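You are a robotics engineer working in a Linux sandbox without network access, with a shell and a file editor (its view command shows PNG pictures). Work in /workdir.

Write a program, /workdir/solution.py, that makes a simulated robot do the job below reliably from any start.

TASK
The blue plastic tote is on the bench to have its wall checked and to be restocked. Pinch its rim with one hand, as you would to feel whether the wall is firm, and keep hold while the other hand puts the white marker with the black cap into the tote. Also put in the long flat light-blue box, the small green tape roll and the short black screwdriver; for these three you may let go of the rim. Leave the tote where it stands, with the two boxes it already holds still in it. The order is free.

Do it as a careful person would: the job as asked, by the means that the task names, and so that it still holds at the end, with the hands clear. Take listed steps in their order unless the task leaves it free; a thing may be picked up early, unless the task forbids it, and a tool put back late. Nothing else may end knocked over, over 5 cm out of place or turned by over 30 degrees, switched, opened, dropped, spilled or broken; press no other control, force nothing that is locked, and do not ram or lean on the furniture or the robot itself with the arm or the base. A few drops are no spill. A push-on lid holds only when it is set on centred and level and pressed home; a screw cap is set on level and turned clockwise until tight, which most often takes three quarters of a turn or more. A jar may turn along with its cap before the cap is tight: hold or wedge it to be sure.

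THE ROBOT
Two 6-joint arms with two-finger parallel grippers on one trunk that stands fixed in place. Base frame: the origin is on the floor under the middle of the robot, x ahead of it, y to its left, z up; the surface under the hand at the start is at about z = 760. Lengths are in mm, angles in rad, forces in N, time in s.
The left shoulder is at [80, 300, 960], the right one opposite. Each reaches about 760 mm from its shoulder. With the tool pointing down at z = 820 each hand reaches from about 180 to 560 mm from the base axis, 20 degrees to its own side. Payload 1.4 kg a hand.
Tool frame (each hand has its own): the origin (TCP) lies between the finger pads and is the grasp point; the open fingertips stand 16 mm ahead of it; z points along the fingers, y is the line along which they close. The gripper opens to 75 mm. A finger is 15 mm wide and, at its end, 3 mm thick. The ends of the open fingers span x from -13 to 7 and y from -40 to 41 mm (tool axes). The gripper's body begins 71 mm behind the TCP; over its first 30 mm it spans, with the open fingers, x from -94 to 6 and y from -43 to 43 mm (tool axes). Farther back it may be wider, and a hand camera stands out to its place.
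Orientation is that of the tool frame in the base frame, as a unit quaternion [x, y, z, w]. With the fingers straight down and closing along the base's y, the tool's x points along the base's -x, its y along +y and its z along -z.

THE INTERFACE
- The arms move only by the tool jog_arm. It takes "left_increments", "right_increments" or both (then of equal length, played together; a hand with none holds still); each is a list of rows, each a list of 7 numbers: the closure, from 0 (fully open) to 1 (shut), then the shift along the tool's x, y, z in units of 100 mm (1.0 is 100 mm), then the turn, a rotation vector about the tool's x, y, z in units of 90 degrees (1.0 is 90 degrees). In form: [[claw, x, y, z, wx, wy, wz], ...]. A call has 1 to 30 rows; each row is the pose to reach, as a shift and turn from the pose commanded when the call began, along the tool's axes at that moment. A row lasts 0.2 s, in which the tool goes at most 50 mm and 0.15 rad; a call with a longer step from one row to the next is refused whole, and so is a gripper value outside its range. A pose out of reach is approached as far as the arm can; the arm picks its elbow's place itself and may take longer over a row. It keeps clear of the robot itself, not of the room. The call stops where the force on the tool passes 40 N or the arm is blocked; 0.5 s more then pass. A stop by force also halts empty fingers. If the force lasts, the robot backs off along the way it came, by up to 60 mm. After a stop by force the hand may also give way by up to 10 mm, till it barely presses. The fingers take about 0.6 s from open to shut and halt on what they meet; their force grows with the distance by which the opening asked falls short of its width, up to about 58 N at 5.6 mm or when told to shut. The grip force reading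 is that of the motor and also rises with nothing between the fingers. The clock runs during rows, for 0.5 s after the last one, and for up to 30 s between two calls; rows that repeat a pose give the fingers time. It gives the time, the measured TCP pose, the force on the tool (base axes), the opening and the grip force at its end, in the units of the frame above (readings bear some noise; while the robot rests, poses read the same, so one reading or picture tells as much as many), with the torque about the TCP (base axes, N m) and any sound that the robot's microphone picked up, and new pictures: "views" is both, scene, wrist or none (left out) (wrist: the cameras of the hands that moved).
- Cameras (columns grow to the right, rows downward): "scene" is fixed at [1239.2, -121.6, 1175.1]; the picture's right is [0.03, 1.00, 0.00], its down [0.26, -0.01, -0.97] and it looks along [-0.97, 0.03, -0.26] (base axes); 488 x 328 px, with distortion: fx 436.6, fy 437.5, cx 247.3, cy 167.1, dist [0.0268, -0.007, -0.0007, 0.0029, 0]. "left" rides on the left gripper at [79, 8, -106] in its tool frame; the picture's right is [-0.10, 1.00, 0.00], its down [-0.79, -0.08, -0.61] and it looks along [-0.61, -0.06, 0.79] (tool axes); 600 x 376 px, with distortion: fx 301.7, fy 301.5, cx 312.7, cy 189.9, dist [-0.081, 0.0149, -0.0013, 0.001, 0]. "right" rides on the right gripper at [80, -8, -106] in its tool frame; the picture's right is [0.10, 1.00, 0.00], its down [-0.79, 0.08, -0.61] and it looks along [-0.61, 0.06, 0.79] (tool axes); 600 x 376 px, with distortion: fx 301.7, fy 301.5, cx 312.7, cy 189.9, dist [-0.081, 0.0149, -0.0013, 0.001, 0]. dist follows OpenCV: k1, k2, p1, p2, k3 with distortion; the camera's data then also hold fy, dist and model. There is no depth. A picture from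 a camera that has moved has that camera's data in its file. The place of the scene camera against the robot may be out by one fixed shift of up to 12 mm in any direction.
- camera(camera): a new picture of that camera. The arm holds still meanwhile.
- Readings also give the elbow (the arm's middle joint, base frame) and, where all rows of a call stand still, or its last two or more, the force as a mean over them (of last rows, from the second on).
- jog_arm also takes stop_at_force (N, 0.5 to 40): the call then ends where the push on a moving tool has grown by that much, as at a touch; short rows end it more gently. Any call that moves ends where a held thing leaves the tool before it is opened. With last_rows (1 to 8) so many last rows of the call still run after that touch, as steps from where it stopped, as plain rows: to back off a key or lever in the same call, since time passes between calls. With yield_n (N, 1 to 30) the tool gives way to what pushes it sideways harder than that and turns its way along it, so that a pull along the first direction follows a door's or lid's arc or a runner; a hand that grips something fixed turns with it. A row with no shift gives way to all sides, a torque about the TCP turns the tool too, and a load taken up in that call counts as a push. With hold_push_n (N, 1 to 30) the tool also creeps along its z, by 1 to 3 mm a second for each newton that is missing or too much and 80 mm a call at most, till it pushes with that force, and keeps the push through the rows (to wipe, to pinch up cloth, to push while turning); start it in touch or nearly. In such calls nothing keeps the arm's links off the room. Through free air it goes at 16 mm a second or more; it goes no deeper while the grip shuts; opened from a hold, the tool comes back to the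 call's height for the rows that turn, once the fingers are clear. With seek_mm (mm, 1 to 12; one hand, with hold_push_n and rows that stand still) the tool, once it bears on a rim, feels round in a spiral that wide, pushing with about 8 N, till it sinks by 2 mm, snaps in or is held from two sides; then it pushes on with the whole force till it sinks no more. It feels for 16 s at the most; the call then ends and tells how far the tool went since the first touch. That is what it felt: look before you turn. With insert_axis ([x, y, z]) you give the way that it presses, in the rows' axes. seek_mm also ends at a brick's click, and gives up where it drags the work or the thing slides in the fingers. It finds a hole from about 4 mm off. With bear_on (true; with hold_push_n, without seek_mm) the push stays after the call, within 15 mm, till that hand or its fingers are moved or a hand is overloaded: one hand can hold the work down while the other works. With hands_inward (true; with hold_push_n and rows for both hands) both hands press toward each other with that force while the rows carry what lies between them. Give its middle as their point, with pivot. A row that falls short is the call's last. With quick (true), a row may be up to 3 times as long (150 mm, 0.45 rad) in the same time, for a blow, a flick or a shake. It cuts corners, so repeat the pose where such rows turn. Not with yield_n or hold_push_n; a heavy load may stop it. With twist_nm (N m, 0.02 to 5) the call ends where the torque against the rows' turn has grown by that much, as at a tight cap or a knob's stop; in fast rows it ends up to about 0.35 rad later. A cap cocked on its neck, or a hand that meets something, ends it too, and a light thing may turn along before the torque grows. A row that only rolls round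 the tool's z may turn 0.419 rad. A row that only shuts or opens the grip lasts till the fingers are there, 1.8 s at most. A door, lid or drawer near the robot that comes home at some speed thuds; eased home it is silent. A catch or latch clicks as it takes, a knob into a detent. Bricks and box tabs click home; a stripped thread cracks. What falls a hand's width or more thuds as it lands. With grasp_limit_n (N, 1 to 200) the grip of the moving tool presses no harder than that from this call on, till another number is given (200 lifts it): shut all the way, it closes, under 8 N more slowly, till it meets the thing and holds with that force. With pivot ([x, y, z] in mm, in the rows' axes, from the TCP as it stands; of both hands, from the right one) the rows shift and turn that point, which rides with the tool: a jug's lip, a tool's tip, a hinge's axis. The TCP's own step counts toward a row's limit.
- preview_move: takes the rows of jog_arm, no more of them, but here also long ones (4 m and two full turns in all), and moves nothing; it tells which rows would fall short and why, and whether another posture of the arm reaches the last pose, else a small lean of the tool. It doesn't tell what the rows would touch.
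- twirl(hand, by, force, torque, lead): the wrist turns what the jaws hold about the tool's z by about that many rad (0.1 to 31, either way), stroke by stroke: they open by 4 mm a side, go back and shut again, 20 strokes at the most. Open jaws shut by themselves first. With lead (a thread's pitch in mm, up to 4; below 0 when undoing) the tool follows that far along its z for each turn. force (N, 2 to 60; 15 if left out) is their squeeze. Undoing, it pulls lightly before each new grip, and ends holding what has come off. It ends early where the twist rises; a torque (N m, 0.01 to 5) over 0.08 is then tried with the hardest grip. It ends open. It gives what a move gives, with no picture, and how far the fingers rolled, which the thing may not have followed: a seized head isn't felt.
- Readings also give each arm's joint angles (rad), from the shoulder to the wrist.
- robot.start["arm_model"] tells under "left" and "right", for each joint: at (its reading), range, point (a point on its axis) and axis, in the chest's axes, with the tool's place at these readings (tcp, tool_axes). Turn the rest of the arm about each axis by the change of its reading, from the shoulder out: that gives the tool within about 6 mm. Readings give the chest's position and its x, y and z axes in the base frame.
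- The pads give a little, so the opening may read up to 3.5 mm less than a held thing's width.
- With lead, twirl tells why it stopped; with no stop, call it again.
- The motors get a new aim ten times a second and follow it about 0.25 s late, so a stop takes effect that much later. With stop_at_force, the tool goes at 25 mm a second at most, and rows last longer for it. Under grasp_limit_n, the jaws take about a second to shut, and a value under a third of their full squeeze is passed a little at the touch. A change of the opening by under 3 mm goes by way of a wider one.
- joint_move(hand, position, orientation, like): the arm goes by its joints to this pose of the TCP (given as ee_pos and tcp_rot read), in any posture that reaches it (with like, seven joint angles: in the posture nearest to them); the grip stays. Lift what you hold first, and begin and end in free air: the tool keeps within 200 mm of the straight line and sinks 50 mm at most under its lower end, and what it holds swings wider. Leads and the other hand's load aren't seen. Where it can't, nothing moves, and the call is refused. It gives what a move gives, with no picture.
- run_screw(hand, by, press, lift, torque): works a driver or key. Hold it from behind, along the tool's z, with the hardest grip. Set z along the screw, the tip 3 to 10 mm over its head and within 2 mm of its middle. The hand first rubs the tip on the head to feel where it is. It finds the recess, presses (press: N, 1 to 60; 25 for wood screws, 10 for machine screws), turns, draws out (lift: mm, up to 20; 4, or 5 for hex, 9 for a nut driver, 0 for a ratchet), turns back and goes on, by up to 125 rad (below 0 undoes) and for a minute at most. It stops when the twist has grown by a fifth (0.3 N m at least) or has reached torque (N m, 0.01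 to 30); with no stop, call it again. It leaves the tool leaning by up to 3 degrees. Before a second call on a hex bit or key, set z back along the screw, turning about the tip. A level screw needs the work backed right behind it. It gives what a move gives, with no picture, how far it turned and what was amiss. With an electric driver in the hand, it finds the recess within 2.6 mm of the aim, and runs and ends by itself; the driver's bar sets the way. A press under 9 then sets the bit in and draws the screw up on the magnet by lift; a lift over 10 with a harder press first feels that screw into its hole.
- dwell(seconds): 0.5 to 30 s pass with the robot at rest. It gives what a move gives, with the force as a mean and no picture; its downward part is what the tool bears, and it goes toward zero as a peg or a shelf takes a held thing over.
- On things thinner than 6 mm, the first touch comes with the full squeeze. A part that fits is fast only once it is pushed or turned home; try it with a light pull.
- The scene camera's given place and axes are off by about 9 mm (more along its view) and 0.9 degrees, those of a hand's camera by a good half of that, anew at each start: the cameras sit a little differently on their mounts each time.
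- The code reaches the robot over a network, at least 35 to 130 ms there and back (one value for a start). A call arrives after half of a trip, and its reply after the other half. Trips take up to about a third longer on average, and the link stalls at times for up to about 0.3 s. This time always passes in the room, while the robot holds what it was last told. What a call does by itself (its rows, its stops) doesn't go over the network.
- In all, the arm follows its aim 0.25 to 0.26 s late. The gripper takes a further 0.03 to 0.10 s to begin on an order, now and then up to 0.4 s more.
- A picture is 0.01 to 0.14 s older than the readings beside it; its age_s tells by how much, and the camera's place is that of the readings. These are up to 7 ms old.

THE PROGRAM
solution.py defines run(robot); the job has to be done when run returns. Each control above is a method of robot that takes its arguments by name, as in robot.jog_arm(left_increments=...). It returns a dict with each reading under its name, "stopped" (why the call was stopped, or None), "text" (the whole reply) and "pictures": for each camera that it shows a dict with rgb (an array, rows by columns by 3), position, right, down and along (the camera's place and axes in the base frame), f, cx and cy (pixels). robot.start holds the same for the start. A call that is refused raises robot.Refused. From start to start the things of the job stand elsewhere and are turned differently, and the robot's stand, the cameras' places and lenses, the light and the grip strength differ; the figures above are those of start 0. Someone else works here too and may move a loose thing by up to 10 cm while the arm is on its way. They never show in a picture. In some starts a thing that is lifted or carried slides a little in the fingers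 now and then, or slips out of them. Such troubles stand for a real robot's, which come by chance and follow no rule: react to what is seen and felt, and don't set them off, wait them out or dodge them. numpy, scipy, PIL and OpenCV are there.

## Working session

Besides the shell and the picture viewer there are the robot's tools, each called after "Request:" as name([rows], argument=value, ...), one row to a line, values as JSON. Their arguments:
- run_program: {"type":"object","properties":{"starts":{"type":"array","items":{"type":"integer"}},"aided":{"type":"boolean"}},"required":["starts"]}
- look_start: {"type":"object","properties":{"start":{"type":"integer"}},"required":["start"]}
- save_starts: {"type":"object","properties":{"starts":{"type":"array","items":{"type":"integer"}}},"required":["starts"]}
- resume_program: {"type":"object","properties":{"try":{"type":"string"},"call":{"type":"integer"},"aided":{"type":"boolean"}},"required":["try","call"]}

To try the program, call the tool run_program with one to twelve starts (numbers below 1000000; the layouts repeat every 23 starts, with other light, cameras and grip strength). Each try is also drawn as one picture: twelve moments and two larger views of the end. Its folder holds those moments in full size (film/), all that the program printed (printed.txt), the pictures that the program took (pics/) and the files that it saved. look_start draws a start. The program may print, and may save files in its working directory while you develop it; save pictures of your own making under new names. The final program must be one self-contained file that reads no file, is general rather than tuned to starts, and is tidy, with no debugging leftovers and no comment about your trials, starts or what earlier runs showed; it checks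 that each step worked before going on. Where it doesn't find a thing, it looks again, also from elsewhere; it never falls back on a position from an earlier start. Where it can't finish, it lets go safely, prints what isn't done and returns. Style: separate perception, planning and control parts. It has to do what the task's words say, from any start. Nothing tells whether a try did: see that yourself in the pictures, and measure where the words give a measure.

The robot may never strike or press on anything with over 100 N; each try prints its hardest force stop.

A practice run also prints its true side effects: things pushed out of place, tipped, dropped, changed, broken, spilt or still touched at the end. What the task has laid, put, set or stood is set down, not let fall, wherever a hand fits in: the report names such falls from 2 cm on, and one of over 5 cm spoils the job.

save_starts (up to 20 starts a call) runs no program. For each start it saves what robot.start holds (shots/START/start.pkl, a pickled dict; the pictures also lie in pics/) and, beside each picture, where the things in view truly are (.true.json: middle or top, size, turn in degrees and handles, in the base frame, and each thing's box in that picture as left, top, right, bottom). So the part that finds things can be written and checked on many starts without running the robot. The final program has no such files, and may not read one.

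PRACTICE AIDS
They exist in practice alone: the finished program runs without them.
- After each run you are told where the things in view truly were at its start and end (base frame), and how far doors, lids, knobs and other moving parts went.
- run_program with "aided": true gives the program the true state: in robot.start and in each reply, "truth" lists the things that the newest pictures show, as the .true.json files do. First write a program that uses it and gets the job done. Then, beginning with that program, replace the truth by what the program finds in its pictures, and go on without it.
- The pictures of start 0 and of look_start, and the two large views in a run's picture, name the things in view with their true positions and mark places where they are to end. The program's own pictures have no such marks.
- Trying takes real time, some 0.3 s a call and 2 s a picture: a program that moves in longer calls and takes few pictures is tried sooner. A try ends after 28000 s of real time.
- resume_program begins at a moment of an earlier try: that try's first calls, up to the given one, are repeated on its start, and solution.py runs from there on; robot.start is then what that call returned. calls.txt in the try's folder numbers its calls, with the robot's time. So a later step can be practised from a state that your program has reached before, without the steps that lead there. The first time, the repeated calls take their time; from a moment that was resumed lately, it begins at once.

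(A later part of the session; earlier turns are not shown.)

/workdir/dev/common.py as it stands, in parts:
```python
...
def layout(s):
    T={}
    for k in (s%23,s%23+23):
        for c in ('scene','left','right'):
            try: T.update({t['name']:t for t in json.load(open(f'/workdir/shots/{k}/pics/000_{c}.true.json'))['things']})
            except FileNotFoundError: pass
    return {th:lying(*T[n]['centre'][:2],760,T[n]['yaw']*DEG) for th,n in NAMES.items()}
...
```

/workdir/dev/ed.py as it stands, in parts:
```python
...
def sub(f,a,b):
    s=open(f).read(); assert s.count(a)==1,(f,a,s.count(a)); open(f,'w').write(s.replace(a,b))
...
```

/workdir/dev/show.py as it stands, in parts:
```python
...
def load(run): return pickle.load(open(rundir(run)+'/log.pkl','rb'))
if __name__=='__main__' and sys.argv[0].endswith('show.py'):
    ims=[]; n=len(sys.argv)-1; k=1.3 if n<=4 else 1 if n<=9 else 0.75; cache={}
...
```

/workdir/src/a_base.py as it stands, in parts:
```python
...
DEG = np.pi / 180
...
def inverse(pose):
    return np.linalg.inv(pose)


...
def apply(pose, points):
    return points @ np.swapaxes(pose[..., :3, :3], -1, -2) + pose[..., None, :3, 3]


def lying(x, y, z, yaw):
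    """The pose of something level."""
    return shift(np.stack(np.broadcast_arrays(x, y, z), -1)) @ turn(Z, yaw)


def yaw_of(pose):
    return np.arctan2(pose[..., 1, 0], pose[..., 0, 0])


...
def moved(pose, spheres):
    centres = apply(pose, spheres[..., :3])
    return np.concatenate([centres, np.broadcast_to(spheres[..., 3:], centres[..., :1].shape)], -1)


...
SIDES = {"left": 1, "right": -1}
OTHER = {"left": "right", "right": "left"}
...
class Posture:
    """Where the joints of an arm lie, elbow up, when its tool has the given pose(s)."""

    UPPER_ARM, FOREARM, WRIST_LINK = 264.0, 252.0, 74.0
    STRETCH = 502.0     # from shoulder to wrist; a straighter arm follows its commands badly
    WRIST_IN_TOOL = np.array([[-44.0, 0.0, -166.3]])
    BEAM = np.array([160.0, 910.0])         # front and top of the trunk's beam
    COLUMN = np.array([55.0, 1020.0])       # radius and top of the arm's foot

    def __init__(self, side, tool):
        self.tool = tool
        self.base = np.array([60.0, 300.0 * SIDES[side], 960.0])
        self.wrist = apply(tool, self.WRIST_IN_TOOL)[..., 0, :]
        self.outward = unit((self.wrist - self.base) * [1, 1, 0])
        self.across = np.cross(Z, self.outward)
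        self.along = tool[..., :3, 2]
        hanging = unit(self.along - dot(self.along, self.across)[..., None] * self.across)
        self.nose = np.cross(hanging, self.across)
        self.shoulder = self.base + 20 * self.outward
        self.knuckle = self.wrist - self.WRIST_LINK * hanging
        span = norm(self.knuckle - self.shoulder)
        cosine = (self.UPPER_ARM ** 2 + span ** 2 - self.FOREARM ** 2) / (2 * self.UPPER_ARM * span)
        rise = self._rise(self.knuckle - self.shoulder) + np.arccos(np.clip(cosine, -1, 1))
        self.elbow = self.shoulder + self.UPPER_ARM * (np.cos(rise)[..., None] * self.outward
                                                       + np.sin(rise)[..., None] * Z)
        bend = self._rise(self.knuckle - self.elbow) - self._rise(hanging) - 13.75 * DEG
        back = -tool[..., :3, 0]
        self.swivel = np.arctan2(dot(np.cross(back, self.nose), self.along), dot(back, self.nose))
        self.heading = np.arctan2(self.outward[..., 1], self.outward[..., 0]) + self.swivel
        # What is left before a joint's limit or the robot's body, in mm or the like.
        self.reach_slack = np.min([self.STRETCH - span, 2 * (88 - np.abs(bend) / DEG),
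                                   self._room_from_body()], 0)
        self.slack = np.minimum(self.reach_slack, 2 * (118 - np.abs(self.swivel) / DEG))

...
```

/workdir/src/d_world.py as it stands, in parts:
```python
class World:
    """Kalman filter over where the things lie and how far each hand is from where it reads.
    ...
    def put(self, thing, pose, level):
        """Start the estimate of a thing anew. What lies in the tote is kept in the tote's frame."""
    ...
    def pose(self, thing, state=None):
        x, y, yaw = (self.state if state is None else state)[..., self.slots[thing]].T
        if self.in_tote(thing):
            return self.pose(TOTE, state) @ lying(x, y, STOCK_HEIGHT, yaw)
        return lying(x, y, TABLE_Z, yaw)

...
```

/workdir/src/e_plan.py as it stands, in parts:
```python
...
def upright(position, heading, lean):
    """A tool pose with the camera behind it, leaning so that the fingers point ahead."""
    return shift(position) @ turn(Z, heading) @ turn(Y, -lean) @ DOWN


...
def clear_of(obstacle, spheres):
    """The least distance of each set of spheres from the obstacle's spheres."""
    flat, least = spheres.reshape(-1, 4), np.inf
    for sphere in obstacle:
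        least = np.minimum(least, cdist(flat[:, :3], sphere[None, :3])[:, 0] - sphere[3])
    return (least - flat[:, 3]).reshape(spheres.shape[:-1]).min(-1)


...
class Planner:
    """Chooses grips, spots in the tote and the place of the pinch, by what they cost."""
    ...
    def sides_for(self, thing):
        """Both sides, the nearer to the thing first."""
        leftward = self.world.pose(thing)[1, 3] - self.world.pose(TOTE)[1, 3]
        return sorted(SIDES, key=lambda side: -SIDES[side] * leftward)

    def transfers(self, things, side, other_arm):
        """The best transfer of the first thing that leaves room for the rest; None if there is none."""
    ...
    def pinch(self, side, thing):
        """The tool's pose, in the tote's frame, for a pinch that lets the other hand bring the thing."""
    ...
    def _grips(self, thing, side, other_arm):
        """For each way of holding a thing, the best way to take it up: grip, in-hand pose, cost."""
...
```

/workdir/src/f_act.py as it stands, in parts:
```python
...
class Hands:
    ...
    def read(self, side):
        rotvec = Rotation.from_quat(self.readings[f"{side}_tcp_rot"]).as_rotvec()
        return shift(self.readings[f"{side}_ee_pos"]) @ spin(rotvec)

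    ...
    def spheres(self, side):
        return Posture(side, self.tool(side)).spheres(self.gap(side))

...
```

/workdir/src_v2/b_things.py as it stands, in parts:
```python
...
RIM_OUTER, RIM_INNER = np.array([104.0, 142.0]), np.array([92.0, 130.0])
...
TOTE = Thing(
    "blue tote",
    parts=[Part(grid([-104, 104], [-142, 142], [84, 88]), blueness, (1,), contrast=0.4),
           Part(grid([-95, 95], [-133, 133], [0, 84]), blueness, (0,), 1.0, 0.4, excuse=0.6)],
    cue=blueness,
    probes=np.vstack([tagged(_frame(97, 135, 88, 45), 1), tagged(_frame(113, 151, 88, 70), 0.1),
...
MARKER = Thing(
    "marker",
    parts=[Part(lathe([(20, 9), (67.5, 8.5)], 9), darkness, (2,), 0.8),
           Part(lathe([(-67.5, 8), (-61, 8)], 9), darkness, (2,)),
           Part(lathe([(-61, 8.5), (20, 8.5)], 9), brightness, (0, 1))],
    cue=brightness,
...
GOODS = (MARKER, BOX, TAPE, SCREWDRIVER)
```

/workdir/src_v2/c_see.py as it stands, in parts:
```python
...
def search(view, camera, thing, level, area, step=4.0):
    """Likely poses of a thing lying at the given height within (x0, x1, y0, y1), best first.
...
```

```bash
cd /workdir && cat src/d_world.py
```

```text
class World:
    """Kalman filter over where the things lie and how far each hand is from where it reads.

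    A hand's error is a fixed offset of each joint plus some play that changes as it moves.
    """

    JOINT_OFFSETS = np.full(6, 1.5 * DEG)
    PLAY = np.array([3, 3, 3, 0.012, 0.012, 0.012])
    UNKNOWN = np.array([100, 100, 1.0])

    def __init__(self):
        self.slots = {side: np.arange(12) + 12 * i for i, side in enumerate(SIDES)}
        self.slots.update({thing: np.arange(3) + 24 + 3 * i
                           for i, thing in enumerate((TOTE,) + GOODS)})
        spread = np.r_[np.tile(np.r_[self.JOINT_OFFSETS, self.PLAY], 2), np.tile(self.UNKNOWN, 5)]
        self.state, self.covariance = np.zeros(len(spread)), np.diag(spread ** 2)
        self.levels = {}
        self.last_read = {}

    def knows(self, thing):
        return thing in self.levels

    def in_tote(self, thing):
        return self.levels.get(thing) == STOCK_Z

    def forget(self, thing):
        self.levels.pop(thing, None)

    def put(self, thing, pose, level):
        """Start the estimate of a thing anew. What lies in the tote is kept in the tote's frame."""
        slot = self.slots[thing]
        if level == STOCK_Z:
            pose = inverse(self.pose(TOTE)) @ pose
        if thing is TOTE and np.cos(yaw_of(pose) - self.state[slot[2]]) < 0:
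            pose = pose @ turn(Z, 180 * DEG)
        self.levels[thing] = level
        self.state[slot] = pose[0, 3], pose[1, 3], yaw_of(pose)
        self.covariance[slot, :] = self.covariance[:, slot] = 0
        self.covariance[slot, slot] = self.UNKNOWN ** 2

    def pose(self, thing, state=None):
        x, y, yaw = (self.state if state is None else state)[..., self.slots[thing]].T
        if self.in_tote(thing):
            return self.pose(TOTE, state) @ lying(x, y, STOCK_HEIGHT, yaw)
        return lying(x, y, TABLE_Z, yaw)

    def true_tool(self, side, read, state=None):
        error = (self.state if state is None else state)[..., self.slots[side]]
        return Posture(side, read).nudged(error[..., :6]) @ twist(error[..., 6:])

    def read_tool(self, side, true):
        """What the hand will read when it truly has this pose."""
        first = true @ inverse(self.true_tool(side, true)) @ true
        return first @ inverse(self.true_tool(side, first)) @ true

    def follow(self, side, read):
        """Note where a hand is now; the farther it has come, the less is known of its play."""
        distance, angle = apart(self.last_read.get(side, read), read)
        self.last_read[side] = read
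        kept, slot = np.exp(-(distance + 200 * angle + 2) / 300), self.slots[side][6:]
        self.state[slot] *= kept
        self.covariance[slot, :] *= kept
        self.covariance[:, slot] *= kept
        self.covariance[slot, slot] += (1 - kept ** 2) * self.PLAY ** 2

    def update(self, thing, shot, mount, fit):
        """Take in a sighting. One that doesn't agree with the estimate means the thing has moved."""
        state, covariance, surprise = self._weigh(thing, shot, mount, fit)
        if surprise > 30:
            self.put(thing, self.true_tool(shot.side, shot.read) @ mount @ fit.pose, self.levels[thing])
            state, covariance, surprise = self._weigh(thing, shot, mount, fit)
        if surprise <= 30:
            self.state, self.covariance = state, covariance

    def _weigh(self, thing, shot, mount, fit):
        sight = place_of(inverse(fit.pose))
        noise = fit.spread + np.diag(np.r_[0.7, 0.7, 1.0, np.full(3, 2.5 / thing.length)] ** 2)
        noise[:3, :3] += np.outer(sight, sight) / thing.length ** 2
        steps = np.vstack([np.zeros(len(self.state)), 1e-5 * np.eye(len(self.state))])
        state = self.state
        for _ in range(3):
            camera = self.true_tool(shot.side, shot.read, state + steps) @ mount
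            expected = untwist(inverse(camera @ fit.pose) @ self.pose(thing, state + steps))
            slopes = (expected[1:] - expected[0]).T / 1e-5
            news = fit.offset - expected[0] + slopes @ (state - self.state)
            weight = np.linalg.inv(slopes @ self.covariance @ slopes.T + noise)
            gain = self.covariance @ slopes.T @ weight
            state = self.state + gain @ news
        kept = np.eye(len(state)) - gain @ slopes
        return state, kept @ self.covariance @ kept.T + gain @ noise @ gain.T, news @ weight @ news


class Shot(NamedTuple):
    """A wrist picture, with what is needed to make sense of it."""
    side: str
    picture: dict
    read: np.ndarray
    gap: float
    other_arm: np.ndarray       # spheres


class Guess(NamedTuple):
    quality: float      # 1 at best
    pose: np.ndarray
    level: float


class Eyes:
    """Finds the things in wrist pictures and keeps the world up to date."""

    BENCH_AREA = (280, 700, -680, 680)
    NUDGES = np.vstack([np.zeros(3), circle(14, [0], 6), circle(28, [0], 10)])
    # What a fit must have to count as a sighting: support, weakest side, share in view.
    STRICT, FAIR, LENIENT = (0.7, 0.6, 0.8), (0.55, 0.3, 0.3), (0.45, 0.0, 0.15)

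    def __init__(self, world):
        self.world = world
        self.mounts = dict(CAMERA_MOUNTS)
        self.bench_colours = {}

    def calibrate(self, shots):
        """Learn the bench's colour, and from the fingers how the camera sits on its hand."""
        side, gap = shots[0].side, shots[0].gap
        tool = inverse(CAMERA_MOUNTS[side])
        bench = grid(np.arange(390, 580, 8), SIDES[side] * np.arange(180, 560, 8), [TABLE_Z])
        colours = []
        for shot in shots:
            view = View(shot.picture, 1)
            view.hide_gripper(tool, gap)
            pixels = view.project(apply(tool @ inverse(shot.read), bench))[None]
            colours.append(sample(view.image, pixels)[view.sees(pixels)])
        self.bench_colours[side] = np.median(np.vstack(colours), 0)
        brightest = np.max([shot.picture["rgb"] for shot in shots], 0)
        view = View({**shots[0].picture, "rgb": brightest}, self.bench_colours[side])
        view.usable[270:] = 0
        fingers = []
        for sign in (-1, 1):
            tip = len(fingers)
            fingers += [Part(finger_piece(0, gap, sign), darkness, (tip + 1,)),
                        Part(finger_piece(1, gap, sign), darkness, (tip, tip + 2)),
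                        Part(finger_piece(2, gap, sign))]
        for reach in (30, 8):
            tool = fit_outline(view, fingers, tool, [4, 4, 4, 0.006, 0.006, 0.006], reach).pose
        self.mounts[side] = inverse(tool)

    def best_guess(self, shots, thing, levels):
        """The place, at one of these heights, that looks most like the thing in any of the pictures."""
        best = Guess(0.0, np.eye(4), TABLE_Z)
        for shot, level in product(shots, levels):
            view, camera = self._view(shot, thing, level), self._camera(shot)
            for other in filter(self.world.knows, set(GOODS) - {thing}):
                view.usable[view.cover(other, inverse(camera) @ self.world.pose(other), 0)] = 0
            for pose in search(view, camera, thing, level, self._area(level)):
                fit = self._match(view, camera, thing, pose, self.NUDGES[:7 if thing is TOTE else 1])
                quality = fit.merit * np.sqrt(likeness(view, thing, fit.pose))
                if quality > best.quality:
                    best = Guess(quality, camera @ fit.pose, level)
        return best

    def adopt(self, thing, guess, shots):
        """Take a guess for the thing's place, and refine it in the pictures."""
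        self.world.put(thing, guess.pose, guess.level)
        for shot in shots:
            self.track(shot, thing, bystanders=())

    def track(self, shot, aim, bar=FAIR, bystanders=(TOTE,) + GOODS, load=None):
        """Bring the known things up to date, trying harder for the aim; tells whether that is seen."""
        self.world.follow(shot.side, shot.read)
        seen = []
        for thing in (TOTE,) + GOODS:
            if not (self.world.knows(thing) and (thing is aim or thing in bystanders)):
                continue
            view = self._view(shot, thing, self.world.levels[thing])
            if load:
                held = inverse(self.mounts[shot.side]) @ load.in_hand
                view.usable[view.cover(load.transfer.thing, held, 8)] = 0
            fit = self._match(view, self._camera(shot), thing, self.world.pose(thing),
                              self.NUDGES if thing is aim else self.NUDGES[:1])
            if self._convincing(thing, fit, bar if thing is aim else self.STRICT):
                self.world.update(thing, shot, self.mounts[shot.side], fit)
                seen.append(thing)
        return aim in seen

    def in_hand(self, shot, thing, guess):
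        """The pose in the tool's frame of a held thing, which may have slid down from the guess."""
        view, mount = self._view(shot), self.mounts[shot.side]
        down = inverse(shot.read)[:3, :3] @ -Z * [1, 0, 1]
        pose, needed = guess, 0.5
        for slide in (0, 7, 14):
            fit = fit_outline(view, thing.parts, inverse(mount) @ shift(slide * down) @ guess,
                              [6, 0.5, 3, 0.01, 0.12, 0.02], 16)
            if fit.support > needed:
                pose, needed = mount @ fit.pose, 1.5 * fit.support
            needed = max(needed, 0.75)
        return pose

    def _camera(self, shot):
        return self.world.true_tool(shot.side, shot.read) @ self.mounts[shot.side]

    def _view(self, shot, thing=TOTE, level=TABLE_Z):
        """The picture, masked down to where a thing at this height could show."""
        view = View(shot.picture, self.bench_colours[shot.side])
        to_camera = inverse(self._camera(shot))
        view.hide_gripper(inverse(self.mounts[shot.side]), shot.gap)
        view.hide_spheres(moved(to_camera, shot.other_arm))
        if thing is not TOTE and self.world.knows(TOTE):
            tote = view.cover(TOTE, to_camera @ self.world.pose(TOTE), 2)
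            view.usable[tote if level == TABLE_Z else ~tote] = 0
        return view

    def _area(self, level):
        if level == TABLE_Z:
            return self.BENCH_AREA
        x, y, _ = place_of(self.world.pose(TOTE))
        return x - 150, x + 150, y - 150, y + 150

    @staticmethod
    def _match(view, camera, thing, pose, nudges):
        """Fit a thing's outline from this pose and, while one of its sides is amiss, from beside it."""
        guess, best = inverse(camera) @ pose, None
        reach = np.clip(10 * view.focus / norm(place_of(guess)), 8, 20)
        for nudge in nudges:
            fit = fit_outline(view, thing.parts, guess @ shift(nudge),
                              [12, 12, 8, 0.04, 0.04, 0.12], reach)
            if best is None or fit.merit > 1.1 * best.merit:
                best = fit
            if best.weakest > 0.7 or best.in_view == 0:
                break
        return best

    @staticmethod
    def _convincing(thing, fit, bar):
        in_view = fit.in_view * (2.6 if thing is TOTE else 1)   # a part of the tote will do
        return fit.support >= bar[0] and fit.weakest >= bar[1] and in_view >= bar[2]
```

```bash
cd /workdir && cat dev/tplan.py dev/pitch2.py dev/ed.py build.sh; cat src/z_dev.py
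```

```text
exec(open('/workdir/dev/common.py').read())
for s in (map(int,sys.argv[1:]) if len(sys.argv)>1 else range(23)):
    w=World(); L=layout(s)
    for th,P in L.items(): w.put(th,P,760.)
    pl=Planner(w); t0=time.time()
    pin=pl.pinch('left',MARKER)
    if pin is None: print(s,'NO PINCH'); continue
    tool=w.pose(TOTE)@pin
    print(s,'pinch',pin[:2,3],describe('left',tool),f'{time.time()-t0:.1f}s')
    rem=list(GOODS)
    while rem:
        th=rem[0]; side=pl.sides_for(th)[0]; t0=time.time()
        other=Posture('left',tool).spheres(12) if th is MARKER else Posture(OTHER[side],upright([300,-330*SIDES[side],1000],0,.2)).spheres(75)
        tr=pl.transfers(rem,side,other)
        if tr is None: print('   ',th.name,'NONE'); rem.pop(0); continue
        pt=w.pose(TOTE)@tr.spot@inverse(tr.in_hand)
        print('   ',th.name[:6].ljust(6),f'c {tr.cost:4.1f}','pick',describe(side,w.pose(th)@tr.grip),'| spot',tr.spot[:2,3],f'{yaw_of(tr.spot)/DEG:4.0f}',describe(side,pt),f'other {clear_of(other,Posture(side,pt).spheres(30)):.0f} {time.time()-t0:.1f}s')
        w.put(th,w.pose(TOTE)@tr.spot,826.); rem.pop(0)
exec(open('/workdir/dev/show.py').read())
import os
rows=[]
for d in sorted(sum([glob.glob(f'/workdir/runs/{int(r):03d}_*') for r in sys.argv[1:]],[])):
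    log=pickle.load(open(d+'/log.pkl','rb')); st=log['obs'][-1]['before'][0]; s=int(d.split('start')[1])
    for n,(k,r) in enumerate(log['calls'],1):
        h='left' if 'left_increments' in k else 'right'; q=np.array(r[h+'_joint angles'])
        across=np.array([-np.sin(q[0]),np.cos(q[0]),0])
        rows.append([s,SIDES[h],n,*q[[0,1,3,4,5,6]],across@r[h+'_wrist_torque'],*r[h+'_ee_pos'],st[3 if h=='left' else 15]/DEG,r[h+'_finger_gap']])
np.save('/workdir/dev/pitch.npy',np.array(rows))
B,C,D,E,F,Zd,A=['/workdir/src/'+n for n in ('b_things.py','c_see.py','d_world.py','e_plan.py','f_act.py','z_dev.py','a_base.py')]
def sub(f,a,b):
    s=open(f).read(); assert s.count(a)==1,(f,a,s.count(a)); open(f,'w').write(s.replace(a,b))
def between(f,a,b,new):
    s=open(f).read(); i=s.index(a); j=s.index(b,i); open(f,'w').write(s[:i]+new+s[j:])
#!/bin/bash
# build.sh final | dev | cheat
cd /workdir
cat src/[a-y]_*.py > solution.py
if [ "$1" = dev ]; then echo "CHEAT=False" >> solution.py; cat src/z_dev.py >> solution.py; fi
if [ "$1" = cheat ]; then echo "CHEAT=True" >> solution.py; cat src/z_dev.py >> solution.py; fi
python -c "import solution" && wc -l solution.py


# ---------------- DEV HARNESS (not in the final program) ----------------
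import pickle, traceback
np.set_printoptions(suppress=True, precision=1, linewidth=200)
_NAMES={TOTE:'blue tote',MARKER:'marker pen',BOX:'nozzle strip box',TAPE:'insulating tape',SCREWDRIVER:'stubby screwdriver'}
_LOG={'calls':[],'disc':[],'obs':[],'inhand':[]}; _TRUTH={}; _LINES=[]
def _say(*a): _LINES.append(' '.join(str(x) for x in a))
class _Rec:
    def __init__(s,robot):
        s.robot=robot; s.start=robot.start; s.Refused=robot.Refused; s.note(robot.start); s.n=0
    def note(s,r):
        for t in r.get('truth') or []: _TRUTH[t['name']]=t
    def jog_arm(s,**k):
        r=s.robot.jog_arm(**k); s.note(r); s.n+=1
        _LOG['calls'].append((k,r))
        h='left' if 'left_increments' in k else 'right'; rows=np.array(k[h+'_increments'])
        if k['views']=='none': _say(f"  #{s.n} t{r['time_s']:.1f} {h[0]} n{len(rows)} d{rows[-1,1:4]*100} {'F' if 'stop_at_force' in k else ''} -> {r[h+'_ee_pos']} gap {r[h+'_finger_gap']} ff {r[h+'_finger_force']} F {r[h+'_contact_force']}", r['stopped'] or '', *[l for l in r['text'].split('\n') if not l.startswith(('time_s','left_','right_','chest','stopped')) and 'joints allow' not in l])
        return r
def _tp(thing):
    t=_TRUTH.get(_NAMES[thing])
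    return None if t is None else (lying(t['centre'][0],t['centre'][1],t['foot_top_z'][0],t['yaw']*DEG))
_match=Eyes._match; _FITS=[]
def _match2(view,camera,thing,pose,nudges):
    f=_match(view,camera,thing,pose,nudges); _FITS.append((thing,f,view,camera)); return f
Eyes._match=staticmethod(_match2)
def _err(s,thing,W=None):
    W=s.world.pose(thing) if W is None else W; e=f"at {W[:3,3].round()} {yaw_of(W)/DEG:.0f}"
    if _tp(thing) is not None: e+=f" err {(W[:2,3]-_tp(thing)[:2,3]).round()} {((yaw_of(W)-yaw_of(_tp(thing)))/DEG+90)%180-90:.0f}"
    return e
def _fs(f): return f"s{f.support:.2f} w{f.weakest:.2f} v{f.in_view:.2f}"
_disc=Eyes.best_guess
def _disc2(s,shots,thing,levels):
    _FITS.clear(); r=_disc(s,shots,thing,levels)
    c=sorted([(f.merit*np.sqrt(likeness(v,t,f.pose)),f,cam@f.pose,likeness(v,t,f.pose)) for t,f,v,cam in _FITS],key=lambda x:-x[0])
    other=[x for x in c if norm(x[2][:2,3]-c[0][2][:2,3])>60]
    _say('   DISCOVER',thing.name,*[f"| q{q:.2f} {_fs(f)} l{l:.2f} {_err(s,thing,W)}" for q,f,W,l in c[:1]+other[:1]])
    _LOG['disc'].append(dict(shots=[tuple(x) for x in shots],thing=thing.name,levels=levels,before=_snap(s),mounts=dict(s.mounts),bench=dict(s.bench_colours),truth=dict(_TRUTH)))
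    return r
Eyes.best_guess=_disc2
def _snap(s): return (s.world.state.copy(),s.world.covariance.copy(),{k.name:v for k,v in s.world.levels.items()})
_obs=Eyes.track
def _obs2(s,shot,aim,bar=Eyes.FAIR,bystanders=(TOTE,)+GOODS,load=None):
    held,in_hand=(load.transfer.thing,load.in_hand) if load else (None,None)
    before=_snap(s)
    t0=s.world.true_tool(shot.side,shot.read); _FITS.clear()
    r=_obs(s,shot,aim,bar,bystanders,load)
    seen=[t for t,f,_,_ in _FITS if Eyes._convincing(t,f,bar if t is aim else Eyes.STRICT)]
    for t,f,v,_ in _FITS:
        if t is aim and f.in_view>0.05: _say('     ','SEE' if r else 'no ' if bystanders else 'n/a',t.name[:8],_err(s,t),_fs(f),f"l{likeness(v,t,f.pose):.2f} obs{len(_LOG['obs'])}")
    t1=s.world.true_tool(shot.side,shot.read); d=untwist(inverse(shot.read)@t1); c=untwist(inverse(t0)@t1)
    if bystanders: _say(f"    obs{len(_LOG['obs'])} {shot.side} hand err {d[:3].round()} {d[3:]/DEG} change {c[:3].round()} {c[3:]/DEG}",*[t.name[:4] for t in seen if t is not aim])
    tr=next((r_.get('truth') for _,r_ in _LOG['calls'][::-1] if r_.get('pictures',{}).get(shot.side) is shot.picture),None)
    _LOG['obs'].append(dict(shot=tuple(shot),wanted=[aim.name],bystanders=bool(bystanders),held=held and held.name,in_hand=in_hand,before=before,tool=t1,mount=s.mounts[shot.side],bench=s.bench_colours[shot.side],
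        poses={t.name:s.world.pose(t) for t in s.world.levels},seen=[t.name for t in seen],truth=tr,fits={t.name:tuple(f) for t,f,_,_ in _FITS}))
    return r
Eyes.track=_obs2
_ih=Eyes.in_hand
def _ih2(s,shot,thing,guess):
    r=_ih(s,shot,thing,guess); d=untwist(inverse(guess)@r) if r is not None else None
    _say('    in hand',thing.name,*(('none',) if d is None else (d[:3],d[3:]/DEG)))
    _LOG['inhand'].append(dict(shot=tuple(shot),thing=thing.name,guess=guess,result=r,mount=s.mounts[shot.side],bench=s.bench_colours[shot.side]))
    return r
Eyes.in_hand=_ih2
def _wrap(name):
    f=getattr(Job,name)
    def g(s,*a,**k):
        extra=''
        if a and isinstance(a[0],Transfer):
            t=a[0]; tool=s.world.pose(TOTE)@t.spot@inverse(t.in_hand)
            extra=f"{t.thing.name} {t.side} cost {t.cost:.1f} spot {t.spot[:2,3]} {yaw_of(t.spot)/DEG:.0f} tilt {np.arccos(min(1,-tool[2,2]))/DEG:.0f} slack {Posture(t.side,tool).slack:.0f} goal {place_of(tool)}"
        _say('==',name,extra)
        try: return f(s,*a,**k)
        except Setback as e: _say('!!',e); raise
    setattr(Job,name,g)
for _n in ('survey','pinch_rim','plan','pick_up','set_down','release','put_back','withdraw'): _wrap(_n)
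_run=run
def run(robot):
    try: _run(_Rec(robot))
    except Exception: print(traceback.format_exc())
    finally:
        open('trace.txt','w').write('\n'.join(_LINES)+'\n'); pickle.dump(_LOG,open('log.pkl','wb'))
```

```bash
cd /workdir && cp -r src src_v3 && cat dev/common.py | head -40 && ./build.sh dev && (python dev/tplan.py > dev/tplan_88.txt 2>&1 &) ; sleep 5; python - <<'E'
exec(open('/workdir/dev/ed.py').read())
sub(A,"""    STRETCH = 502.0     # from shoulder to wrist; a straighter arm follows its commands badly
""","""    STRETCH = 502.0     # from shoulder to wrist; a straighter arm follows its commands badly
    BEND, SWIVEL = 81.0, 118.0      # degrees; short of the wrist's limits by what its readings may be off
""")
sub(A,"2 * (88 - np.abs(bend) / DEG)","2 * (self.BEND - np.abs(bend) / DEG)")
sub(A,"2 * (118 - np.abs(self.swivel) / DEG)","2 * (self.SWIVEL - np.abs(self.swivel) / DEG)")
E
./build.sh dev && python dev/tplan.py > dev/tplan_81.txt 2>&1; sleep 10; tail -3 dev/tplan_88.txt dev/tplan_81.txt
```

```text
import pickle,json,time,glob,sys,numpy as np
for f in sorted(glob.glob('/workdir/src/[a-y]_*.py')): exec(compile(open(f).read(),f,'exec'))
np.set_printoptions(suppress=True,precision=1,linewidth=220)
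NAMES={TOTE:'blue tote',MARKER:'marker pen',BOX:'nozzle strip box',TAPE:'insulating tape',SCREWDRIVER:'stubby screwdriver'}
def layout(s):
    T={}
    for k in (s%23,s%23+23):
        for c in ('scene','left','right'):
            try: T.update({t['name']:t for t in json.load(open(f'/workdir/shots/{k}/pics/000_{c}.true.json'))['things']})
            except FileNotFoundError: pass
    return {th:lying(*T[n]['centre'][:2],760,T[n]['yaw']*DEG) for th,n in NAMES.items()}
def describe(side,tool):
    P=Posture(side,tool); a=tool[:3,2]
    return f"{side[0]} ({tool[0,3]:.0f},{tool[1,3]:.0f}) swiv {P.swivel/DEG:4.0f} tilt {np.arccos(-a[2])/DEG:2.0f} slack {P.slack:3.0f}"
1649 solution.py
1650 solution.pytail: option used in invalid context -- 3
```

```bash
cd /workdir && python - <<'E'
import re
a=open('dev/tplan_88.txt').read().split('\n'); b=open('dev/tplan_81.txt').read().split('\n')
print(len(a),len(b))
import numpy as np
for n,t in (('88',a),('81',b)):
    c=[float(re.search(r' c +([\d.]+)',l).group(1)) for l in t if ' c ' in l]
    print(n,len(c),np.mean(c),np.max(c),sum('NO' in l for l in t))
for x,y in zip(a,b):
    if 'pinch' in x: L=x.split()[0]
    mx=re.search(r' c +([\d.]+)',x); my=re.search(r' c +([\d.]+)',y)
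    if 'NO' in y or (mx and my and (float(my.group(1))-float(mx.group(1))>1.0)): print(L,x,'\n',L,y)
E
grep pinch dev/tplan_81.txt
```

```text
117 117
88 91 2.0472527472527475 6.0 1
81 91 2.0582417582417585 6.0 1
11     screwdriver NONE 
 11     screwdriver NONE
0 pinch [98.  93.6] l (386,1) swiv   28 tilt 10 slack  55 7.3s
1 pinch [ -3. 136.] l (400,98) swiv   31 tilt  0 slack  43 6.9s
2 pinch [ 47. 136.] l (404,167) swiv   48 tilt  0 slack  52 15.0s
3 pinch [ -3. 136.] l (399,116) swiv   32 tilt nan slack  45 5.1s
4 pinch [-98.  -63.6] l (404,16) swiv   47 tilt 10 slack  49 4.6s
5 pinch [-53.6 136. ] l (476,107) swiv   -1 tilt 10 slack  42 6.2s
6 pinch [-53. 136.] l (421,138) swiv   20 tilt  0 slack  41 12.5s
7 pinch [ -3.6 136. ] l (491,133) swiv   34 tilt 10 slack  39 8.7s
8 pinch [-28. 136.] l (406,98) swiv   23 tilt nan slack  39 12.9s
9 pinch [-98.   26.4] l (471,105) swiv   30 tilt 10 slack  46 9.1s
10 pinch [98.  93.6] l (437,91) swiv   26 tilt 10 slack  59 6.8s
11 pinch [ 20.8 136. ] l (549,171) swiv   23 tilt 20 slack  35 4.3s
12 pinch [-54.2 136. ] l (486,86) swiv   26 tilt 20 slack  62 8.8s
13 pinch [ 21.4 136. ] l (458,55) swiv   36 tilt 10 slack  34 14.2s
14 pinch [98.  93.6] l (426,122) swiv   -7 tilt 10 slack  68 12.4s
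15 pinch [98.  93.6] l (393,45) swiv    4 tilt 10 slack  65 12.7s
16 pinch [98.  93.6] l (408,114) swiv    0 tilt 10 slack  71 8.2s
17 pinch [-53. 136.] l (441,202) swiv    7 tilt  0 slack  41 6.7s
18 pinch [-98.   85.8] l (494,70) swiv   44 tilt 20 slack  40 11.9s
19 pinch [ 20.8 136. ] l (489,59) swiv   42 tilt 20 slack  41 12.5s
20 pinch [-98.   85.8] l (500,64) swiv   29 tilt 20 slack  40 7.8s
21 pinch [-28.6 136. ] l (449,135) swiv    4 tilt 10 slack  63 6.8s
22 pinch [-28. 136.] l (423,155) swiv    7 tilt  0 slack  42 8.5s
```

```bash
cd /workdir && grep -A4 '^11 pinch' dev/tplan_81.txt; grep -A4 '^13 pinch' dev/tplan_81.txt; grep -A4 '^19 pinch' dev/tplan_81.txt; python - <<'E'
exec(open('/workdir/dev/common.py').read())
for s in range(23):
    L=layout(s)
    print(s,*[f"{t.name[:5]} {P[:2,3].round()} {yaw_of(P)/DEG:.0f}" for t,P in L.items()])
E
cat src/b_things.py
```

```text
11 pinch [ 20.8 136. ] l (549,171) swiv   23 tilt 20 slack  35 4.3s
    marker c  3.0 pick r (518,-235) swiv  -63 tilt 11 slack  38 | spot [  3.7 -22. ]   90 r (549,12) swiv -107 tilt 26 slack  22 other 46 5.3s
    light- c  2.5 pick l (524,302) swiv  -25 tilt 30 slack 128 | spot [-48.   0.]  -90 l (501,34) swiv  -50 tilt 30 slack  42 other 289 0.5s
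    tape r c  1.6 pick l (506,412) swiv   -4 tilt 35 slack 158 | spot [48. 66.]    0 l (577,104) swiv   28 tilt 35 slack  44 other 352 0.2s
    screwdriver NONE
13 pinch [ 21.4 136. ] l (458,55) swiv   36 tilt 10 slack  34 14.2s
    marker c  1.5 pick r (506,-372) swiv  -57 tilt 15 slack  76 | spot [  0. -22.]   90 r (454,-110) swiv   70 tilt 15 slack  53 other 32 5.1s
    light- c  3.1 pick l (552,308) swiv  -94 tilt 25 slack  39 | spot [-48.   0.]  -90 l (402,-78) swiv  -36 tilt 25 slack  44 other 153 2.1s
    tape r c  1.3 pick l (466,358) swiv   -2 tilt 30 slack 145 | spot [48. 66.]    0 l (483,-12) swiv   42 tilt 30 slack  40 other 202 1.1s
    screwd c  1.3 pick r (354,-367) swiv  -21 tilt  5 slack  87 | spot [ 50.2 -44. ]   90 r (506,-151) swiv   73 tilt  9 slack  59 other 365 0.6s
19 pinch [ 20.8 136. ] l (489,59) swiv   42 tilt 20 slack  41 12.5s
    marker c  1.7 pick r (460,-383) swiv    8 tilt 30 slack 138 | spot [  1.3 -22. ]   90 r (505,-109) swiv   84 tilt 31 slack  64 other 61 5.1s
    light- c  3.3 pick l (369,239) swiv  103 tilt 35 slack  30 | spot [-48.   0.]   90 l (450,-79) swiv  -31 tilt 35 slack  49 other 182 0.7s
    tape r c  3.1 pick l (478,375) swiv    1 tilt 30 slack 157 | spot [48. 66.]  -30 l (522,-0) swiv   15 tilt 30 slack  35 other 253 0.4s
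    screwd c  2.6 pick r (469,-465) swiv  -59 tilt  5 slack  65 | spot [ 52.3 -44. ]  -90 r (548,-81) swiv  -99 tilt 17 slack  39 other 284 0.4s
0 blue  [ 455. -116.] 77 marke [ 432. -302.] 20 light [526. 177.] 100 tape  [405. 265.] -84 screw [ 498. -407.] -164
1 blue  [412. -37.] -176 marke [ 529. -230.] -10 light [447. 221.] -155 tape  [572. 449.] 113 screw [ 503. -348.] 114
2 blue  [436.  27.] -148 marke [ 390. -279.] -176 light [398. 342.] -33 tape  [604. 454.] -72 screw [ 463. -467.] 162
3 blue  [419. -19.] -173 marke [ 352. -207.] -172 light [357. 250.] 47 tape  [462. 501.] -44 screw [ 456. -444.] 65
4 blue  [482. -71.] 99 marke [ 443. -242.] -20 light [436. 256.] 149 tape  [583. 402.] -64 screw [ 397. -360.] -100
5 blue  [465. -39.] 154 marke [ 480. -250.] 0 light [425. 209.] -174 tape  [561. 440.] 171 screw [ 484. -457.] -31
6 blue  [469.   0.] -2 marke [ 422. -324.] -95 light [431. 265.] -109 tape  [551. 313.] 26 screw [ 567. -364.] -58
7 blue  [527.   2.] 14 marke [ 561. -244.] 61 light [519. 318.] 8 tape  [518. 568.] -31 screw [ 578. -417.] -166
8 blue  [422. -40.] -5 marke [ 513. -277.] -76 light [480. 257.] -136 tape  [374. 399.] 79 screw [ 453. -423.] 160
9 blue  [455.   5.] 96 marke [ 434. -227.] 88 light [402. 181.] -9 tape  [393. 321.] 67 screw [ 385. -433.] 40
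10 blue  [527. -10.] -92 marke [ 554. -239.] 81 light [443. 269.] 4 tape  [629. 320.] 76 screw [ 559. -362.] -179
11 blue  [550.  33.] -171 marke [ 519. -236.] 116 light [532. 298.] -25 tape  [516. 414.] 175 screw [ 507. -456.] -43
12 blue  [540. -50.] 0 marke [ 505. -289.] 11 light [572. 171.] 162 tape  [623. 471.] -37 screw [ 548. -370.] -159
13 blue  [451. -82.] -174 marke [ 508. -377.] -67 light [553. 299.] -89 tape  [475. 359.] -99 screw [ 378. -385.] -36
14 blue  [451. -11.] 57 marke [ 478. -241.] 151 light [422. 289.] 40 tape  [473. 497.] -67 screw [ 530. -379.] -111
15 blue  [418. -88.] -123 marke [ 429. -387.] 151 light [496. 229.] 84 tape  [448. 392.] -12 screw [ 450. -512.] -146
16 blue  [445. -16.] 62 marke [ 545. -221.] 166 light [444. 204.] 12 tape  [527. 502.] 155 screw [ 368. -242.] -134
17 blue  [477.  61.] 173 marke [ 434. -154.] -176 light [478. 394.] 97 tape  [565. 487.] 177 screw [ 595. -414.] 148
18 blue  [441. -49.] 107 marke [ 354. -273.] 80 light [592. 326.] 94 tape  [424. 460.] -57 screw [ 440. -280.] 69
19 blue  [499. -78.] 13 marke [ 469. -383.] -3 light [371. 249.] -101 tape  [487. 377.] -169 screw [ 472. -495.] -84
20 blue  [416. -35.] -89 marke [ 494. -205.] -11 light [490. 268.] 75 tape  [335. 346.] -121 screw [ 503. -455.] -109
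21 blue  [432.  -3.] -19 marke [ 414. -228.] 151 light [512. 322.] 99 tape  [386. 483.] -134 screw [ 466. -355.] 36
22 blue  [417.  16.] -14 marke [ 400. -180.] -8 light [531. 397.] -67 tape  [413. 378.] -76 screw [ 461. -363.] -104
# ======================================================================================
# Models: the things
# Each has its origin on the surface that it lies on and its x along its length.
# ======================================================================================

TABLE_Z = 760.0
RIM_OUTER, RIM_INNER = np.array([104.0, 142.0]), np.array([92.0, 130.0])
RIM_HEIGHT, RIM_WIDTH = 88.0, 12.0
STOCK_HEIGHT = 66.0     # the tops of the two boxes in the tote; their joint runs along its y
STOCK_Z = TABLE_Z + STOCK_HEIGHT
LENGTHWISE = (90 * DEG, -90 * DEG)


# Colour cues, from colours in which the bench is (1, 1, 1).
def blueness(c):
    return ramp((c[..., 2] - np.maximum(c[..., 0], c[..., 1])) / (c[..., 2] + 0.05), 0.2, 0.5)


def greenness(c):
    return ramp((c[..., 1] - np.maximum(c[..., 0], c[..., 2])) / (c[..., 1] + 0.05), 0.05, 0.3)


def not_green(c):
    return -greenness(c)


def brightness(c):
    return 2 * c.mean(-1)


def darkness(c):
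    return -np.log(c.max(-1) + 0.05)


def sky_blueness(c):
    return 2 * (c[..., 2] + np.minimum(c[..., 2], c[..., 1]) - c[..., 0])


class Part(NamedTuple):
    """A convex piece: the cue is higher inside its outline. Without a cue it only hides others."""
    points: np.ndarray
    cue: Callable = None
    hidden_by: tuple = ()
    roughness: float = 0.3      # how far the true outline may be from the model's
    contrast: float = 0.0       # the least by which the cue falls across the outline
    excuse: float = -np.inf     # the outline may be lost in shade, where the cue beyond is under this


@dataclass(frozen=True, eq=False)
class Thing:
    name: str
    parts: list
    cue: Callable
    probes: np.ndarray          # points on and round it, each with the cue expected there
    search_yaws: np.ndarray
    spheres: np.ndarray = None
    width: float = 0.0          # between the fingers
    opening: float = FULL_GAP   # of the fingers before they close on it
    grip_height: float = 0.0
    grip_places: tuple = (0,)
    round: bool = False
    max_roll: float = 8 * DEG   # about its length, when it is set down
    spot_yaws: tuple = tuple(np.arange(0, 360, 30) * DEG)

    @property
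    def points(self):
        return np.vstack([part.points for part in self.parts])

    @property
    def length(self):
        return 2 * norm(self.points[:, :2]).max()

    @property
    def height(self):
        return self.points[:, 2].max()


def _frame(half_x, half_y, z, step):
    xs = np.linspace(-half_x, half_x, int(2 * half_x / step) + 2)
    ys = np.linspace(-half_y, half_y, int(2 * half_y / step) + 2)
    return np.vstack([grid(xs, [-half_y, half_y], [z]), grid([-half_x, half_x], ys[1:-1], [z])])


TOTE = Thing(
    "blue tote",
    parts=[Part(grid([-104, 104], [-142, 142], [84, 88]), blueness, (1,), contrast=0.4),
           Part(grid([-95, 95], [-133, 133], [0, 84]), blueness, (0,), 1.0, 0.4, excuse=0.6)],
    cue=blueness,
    probes=np.vstack([tagged(_frame(97, 135, 88, 45), 1), tagged(_frame(113, 151, 88, 70), 0.1),
                      tagged(_frame(60, 75, 66, 70), 0)]),
    search_yaws=np.arange(0, 180, 4) * DEG)

MARKER = Thing(
    "marker",
    parts=[Part(lathe([(20, 9), (67.5, 8.5)], 9), darkness, (2,), 0.8),
           Part(lathe([(-67.5, 8), (-61, 8)], 9), darkness, (2,)),
           Part(lathe([(-61, 8.5), (20, 8.5)], 9), brightness, (0, 1))],
    cue=brightness,
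    probes=np.vstack([tagged(grid([-65, 30, 37, 44, 51, 58], [0], [9]), 0.7),
                      tagged(grid([-50, -40, -12, -3, 6], [0], [9]), 2.7),
                      tagged(grid([-45, 0, 30, 55], [-20, 20], [9]), 1.8),
                      tagged(grid([-80, 80], [0], [9]), 1.8)]),
    search_yaws=np.arange(0, 360, 6) * DEG,
    spheres=tagged(grid(np.linspace(-59, 59, 7), [0], [9]), 9),
    width=17, opening=42, grip_height=9, grip_places=(0, -20, 10), max_roll=24 * DEG,
    spot_yaws=LENGTHWISE)

BOX = Thing(
    "light-blue box",
    parts=[Part(grid([-102.5, 102.5], [-23, 23], [20]), sky_blueness),
           Part(grid([-102.5, 102.5], [-23, 23], [0, 20]), sky_blueness, (0,), excuse=2.5)],
    cue=sky_blueness,
    probes=np.vstack([tagged(grid([-92, -62, -32], [-14, 14], [20]), 2.8),
                      tagged(grid([0, 32, 62, 92], [-14, 14], [20]), 3.2),
                      tagged(_frame(114, 34, 20, 36), 1.8)]),
    search_yaws=np.arange(0, 360, 6) * DEG,
    spheres=tagged(grid(np.linspace(-92, 92, 8), [-12, 12], [10]), 12),
    width=46, opening=66, grip_height=10, grip_places=(0, -25, 25), spot_yaws=LENGTHWISE)

TAPE = Thing(
    "tape roll",
    parts=[Part(circle(31, [0, 19]), greenness), Part(circle(20, [19]), not_green)],
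    cue=greenness,
    probes=np.vstack([tagged(circle(26, [19], 12), 1), tagged(circle(10, [19], 4), 0),
                      tagged(circle(43, [10], 12), 0)]),
    search_yaws=np.zeros(1),
    spheres=tagged(circle(21, [10], 10), 10.5),
    width=62, grip_height=10, round=True)

SCREWDRIVER = Thing(
    "screwdriver",
    parts=[Part(lathe([(-47.5, 10), (-44, 16), (-36, 17.5), (-22, 17), (-7, 13.3)], 13.5, -0.07),
                darkness, (1,), 0.8),
           Part(lathe([(-3, 13.3), (1, 13.3), (3, 11.3)], 13.5, -0.07), darkness, (0,), 0.6),
           Part(lathe([(31, 2.7), (43, 2.7), (47.5, 1)], 13.5, -0.07), darkness, (0, 1), 0.4)],
    cue=darkness,
    probes=np.vstack([tagged(grid([-39, -28, -17, -6], [-8, 8], [15]), 1.0),
                      tagged(grid([35, 41], [0], [11]), 0.8),
                      tagged(grid([-38, -10], [-27, 27], [15]), 0.1),
                      tagged(grid([16, 36], [-12, 12], [11]), 0.1),
                      tagged(grid([-59, 56], [-6, 6], [13]), 0.1)]),
    search_yaws=np.arange(0, 360, 10) * DEG,
    spheres=np.vstack([tagged(grid([-32, -12], [0], [16]), 18),
                       tagged(grid([15, 30, 44], [0], [11]), 4)]),
    width=35, opening=60, grip_height=15.5, grip_places=(-27,), max_roll=24 * DEG)

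GOODS = (MARKER, BOX, TAPE, SCREWDRIVER)
```

```bash
cd /workdir && ls runs | tail -30; grep -n '==\|!!' runs/014_*126/trace.txt
```

```text
010_start109
010_start110
010_start111
010_start112
010_start113
010_start114
011_start111
012_start111
013_start108
013_start111
013_start115
013_start116
013_start117
013_start118
013_start119
013_start120
013_start121
013_start122
014_start123
014_start124
014_start125
014_start126
014_start127
014_start128
014_start129
014_start130
014_start131
014_start132
014_start133
014_start134
1:== survey 
44:== pinch_rim 
59:== plan 
60:== pick_up marker right cost 2.7 spot [  2.5 -22. ] 90 tilt 22 slack 24 goal [543.8   8.9 844.1]
65:!! the fingers didn't get over the marker
66:== put_back 
67:== plan 
68:== pick_up marker right cost 3.7 spot [  3.7 -22. ] 90 tilt 26 slack 38 goal [545.9 -17.  844.1]
72:!! the fingers didn't get near the marker
73:== put_back 
74:== plan 
75:== pick_up marker right cost 7.5 spot [  2.5 -22. ] 90 tilt 22 slack 24 goal [543.4   8.3 844.1]
92:== set_down marker right cost 7.5 spot [  2.5 -22. ] 90 tilt 22 slack 24 goal [543.8   8.8 844.1]
102:== release 
112:== plan 
114:== pick_up light-blue box left cost 7.6 spot [49.4  0. ] -90 tilt 41 slack 28 goal [582.8  71.5 844.7]
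131:== set_down light-blue box left cost 7.6 spot [49.4  0. ] -90 tilt 41 slack 27 goal [582.8  69.6 844.7]
140:== release 
147:== plan 
148:== pick_up tape roll left cost 0.6 spot [-48.  66.] 0 tilt 15 slack 49 goal [478.8  85.1 845.3]
166:== set_down tape roll left cost 0.6 spot [-48.  66.] 0 tilt 15 slack 49 goal [478.5  85.3 845.3]
175:== release 
182:== plan 
184:== pick_up screwdriver right cost 1.6 spot [-45.8 -44. ] 90 tilt 21 slack 42 goal [504.4 -53.5 845.4]
200:== set_down screwdriver right cost 1.6 spot [-45.8 -44. ] 90 tilt 21 slack 43 goal [503.7 -54.2 845.4]
210:== release 
217:== withdraw 
218:== put_back 
```

```bash
cd /workdir && cat > dev/stress.py <<'E'
exec(open('/workdir/dev/common.py').read())
def make(seed,far=False):
    rng=np.random.default_rng(seed)
    while True:
        base=layout(int(rng.choice([7,10,11,12])) if far else int(rng.integers(23)))
        L={t:lying(*(P[:2,3]+rng.uniform(-20,20,2)),760,rng.uniform(-np.pi,np.pi)) for t,P in base.items()}
        S={t:moved(L[t],t.spheres) for t in GOODS}
        loc=[np.abs(apply(inverse(L[TOTE]),S[t][:,:3])[:,:2])-RIM_OUTER for t in GOODS]
        if min((l.max(1)-S[t][:,3]).min() for l,t in zip(loc,GOODS))<30: continue
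        if min(clear_of(S[a],S[b]) for a in GOODS for b in GOODS if a is not b)<20: continue
        return L,rng
def simulate(L,rng,verbose=False):
    w=World()
    for th,P in L.items(): w.put(th,P,760.)
    for side in SIDES: w.state[w.slots[side][:6]]=rng.normal(0,1,6)*np.array([.7,.7,1,2,1.5,1.5])*DEG
    pl=Planner(w); out=[]
    for ps in reversed(pl.sides_for(MARKER)):
        pin=pl.pinch(ps,MARKER)
        if pin is not None: break
    else: return ['NO PINCH']
    tool=w.pose(TOTE)@pin; rem=list(GOODS)
    while rem:
        th=rem[0]; tr=None
        for side in pl.sides_for(th):
            if th is MARKER and side==ps: continue
            other=Posture(ps,tool).spheres(12) if th is MARKER else Posture(OTHER[side],upright([280,-340*SIDES[side],1000],0,.2)).spheres(75)
            tr=pl.transfers(rem,side,other)
            if tr: break
        rem.pop(0)
        if tr is None: out.append(f'{th.name[:5]} NONE(at {L[th][:2,3].round()} {yaw_of(L[th])/DEG:.0f} grips {len(pl._grips(th,pl.sides_for(th)[0],None)[0])})'); continue
        out.append(f'{th.name[:5]} {tr.side[0]} {tr.cost:.1f} {tr.spot[:2,3].round()}')
        w.put(th,w.pose(TOTE)@tr.spot,826.)
    return out
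if __name__=='__main__':
    far=sys.argv[1]=='far'
    for seed in eval(sys.argv[2]):
        L,rng=make(seed,far); t0=time.time()
        print(seed,'tote',L[TOTE][:2,3].round(),f'{yaw_of(L[TOTE])/DEG%180:.0f}',*simulate(L,rng),f'{time.time()-t0:.0f}s',sep=' | ',flush=True)
E
export OMP_NUM_THREADS=1 OPENBLAS_NUM_THREADS=1; timeout 560 python dev/stress.py far 'range(40)' > dev/s_far.txt 2>&1 & 
timeout 560 python dev/stress.py all 'range(100,140)' > dev/s_all.txt 2>&1; wait; wc -l dev/s_far.txt dev/s_all.txt; grep NO dev/s_far.txt dev/s_all.txt
```

```text
   40 dev/s_far.txt
   38 dev/s_all.txt
   78 total
```

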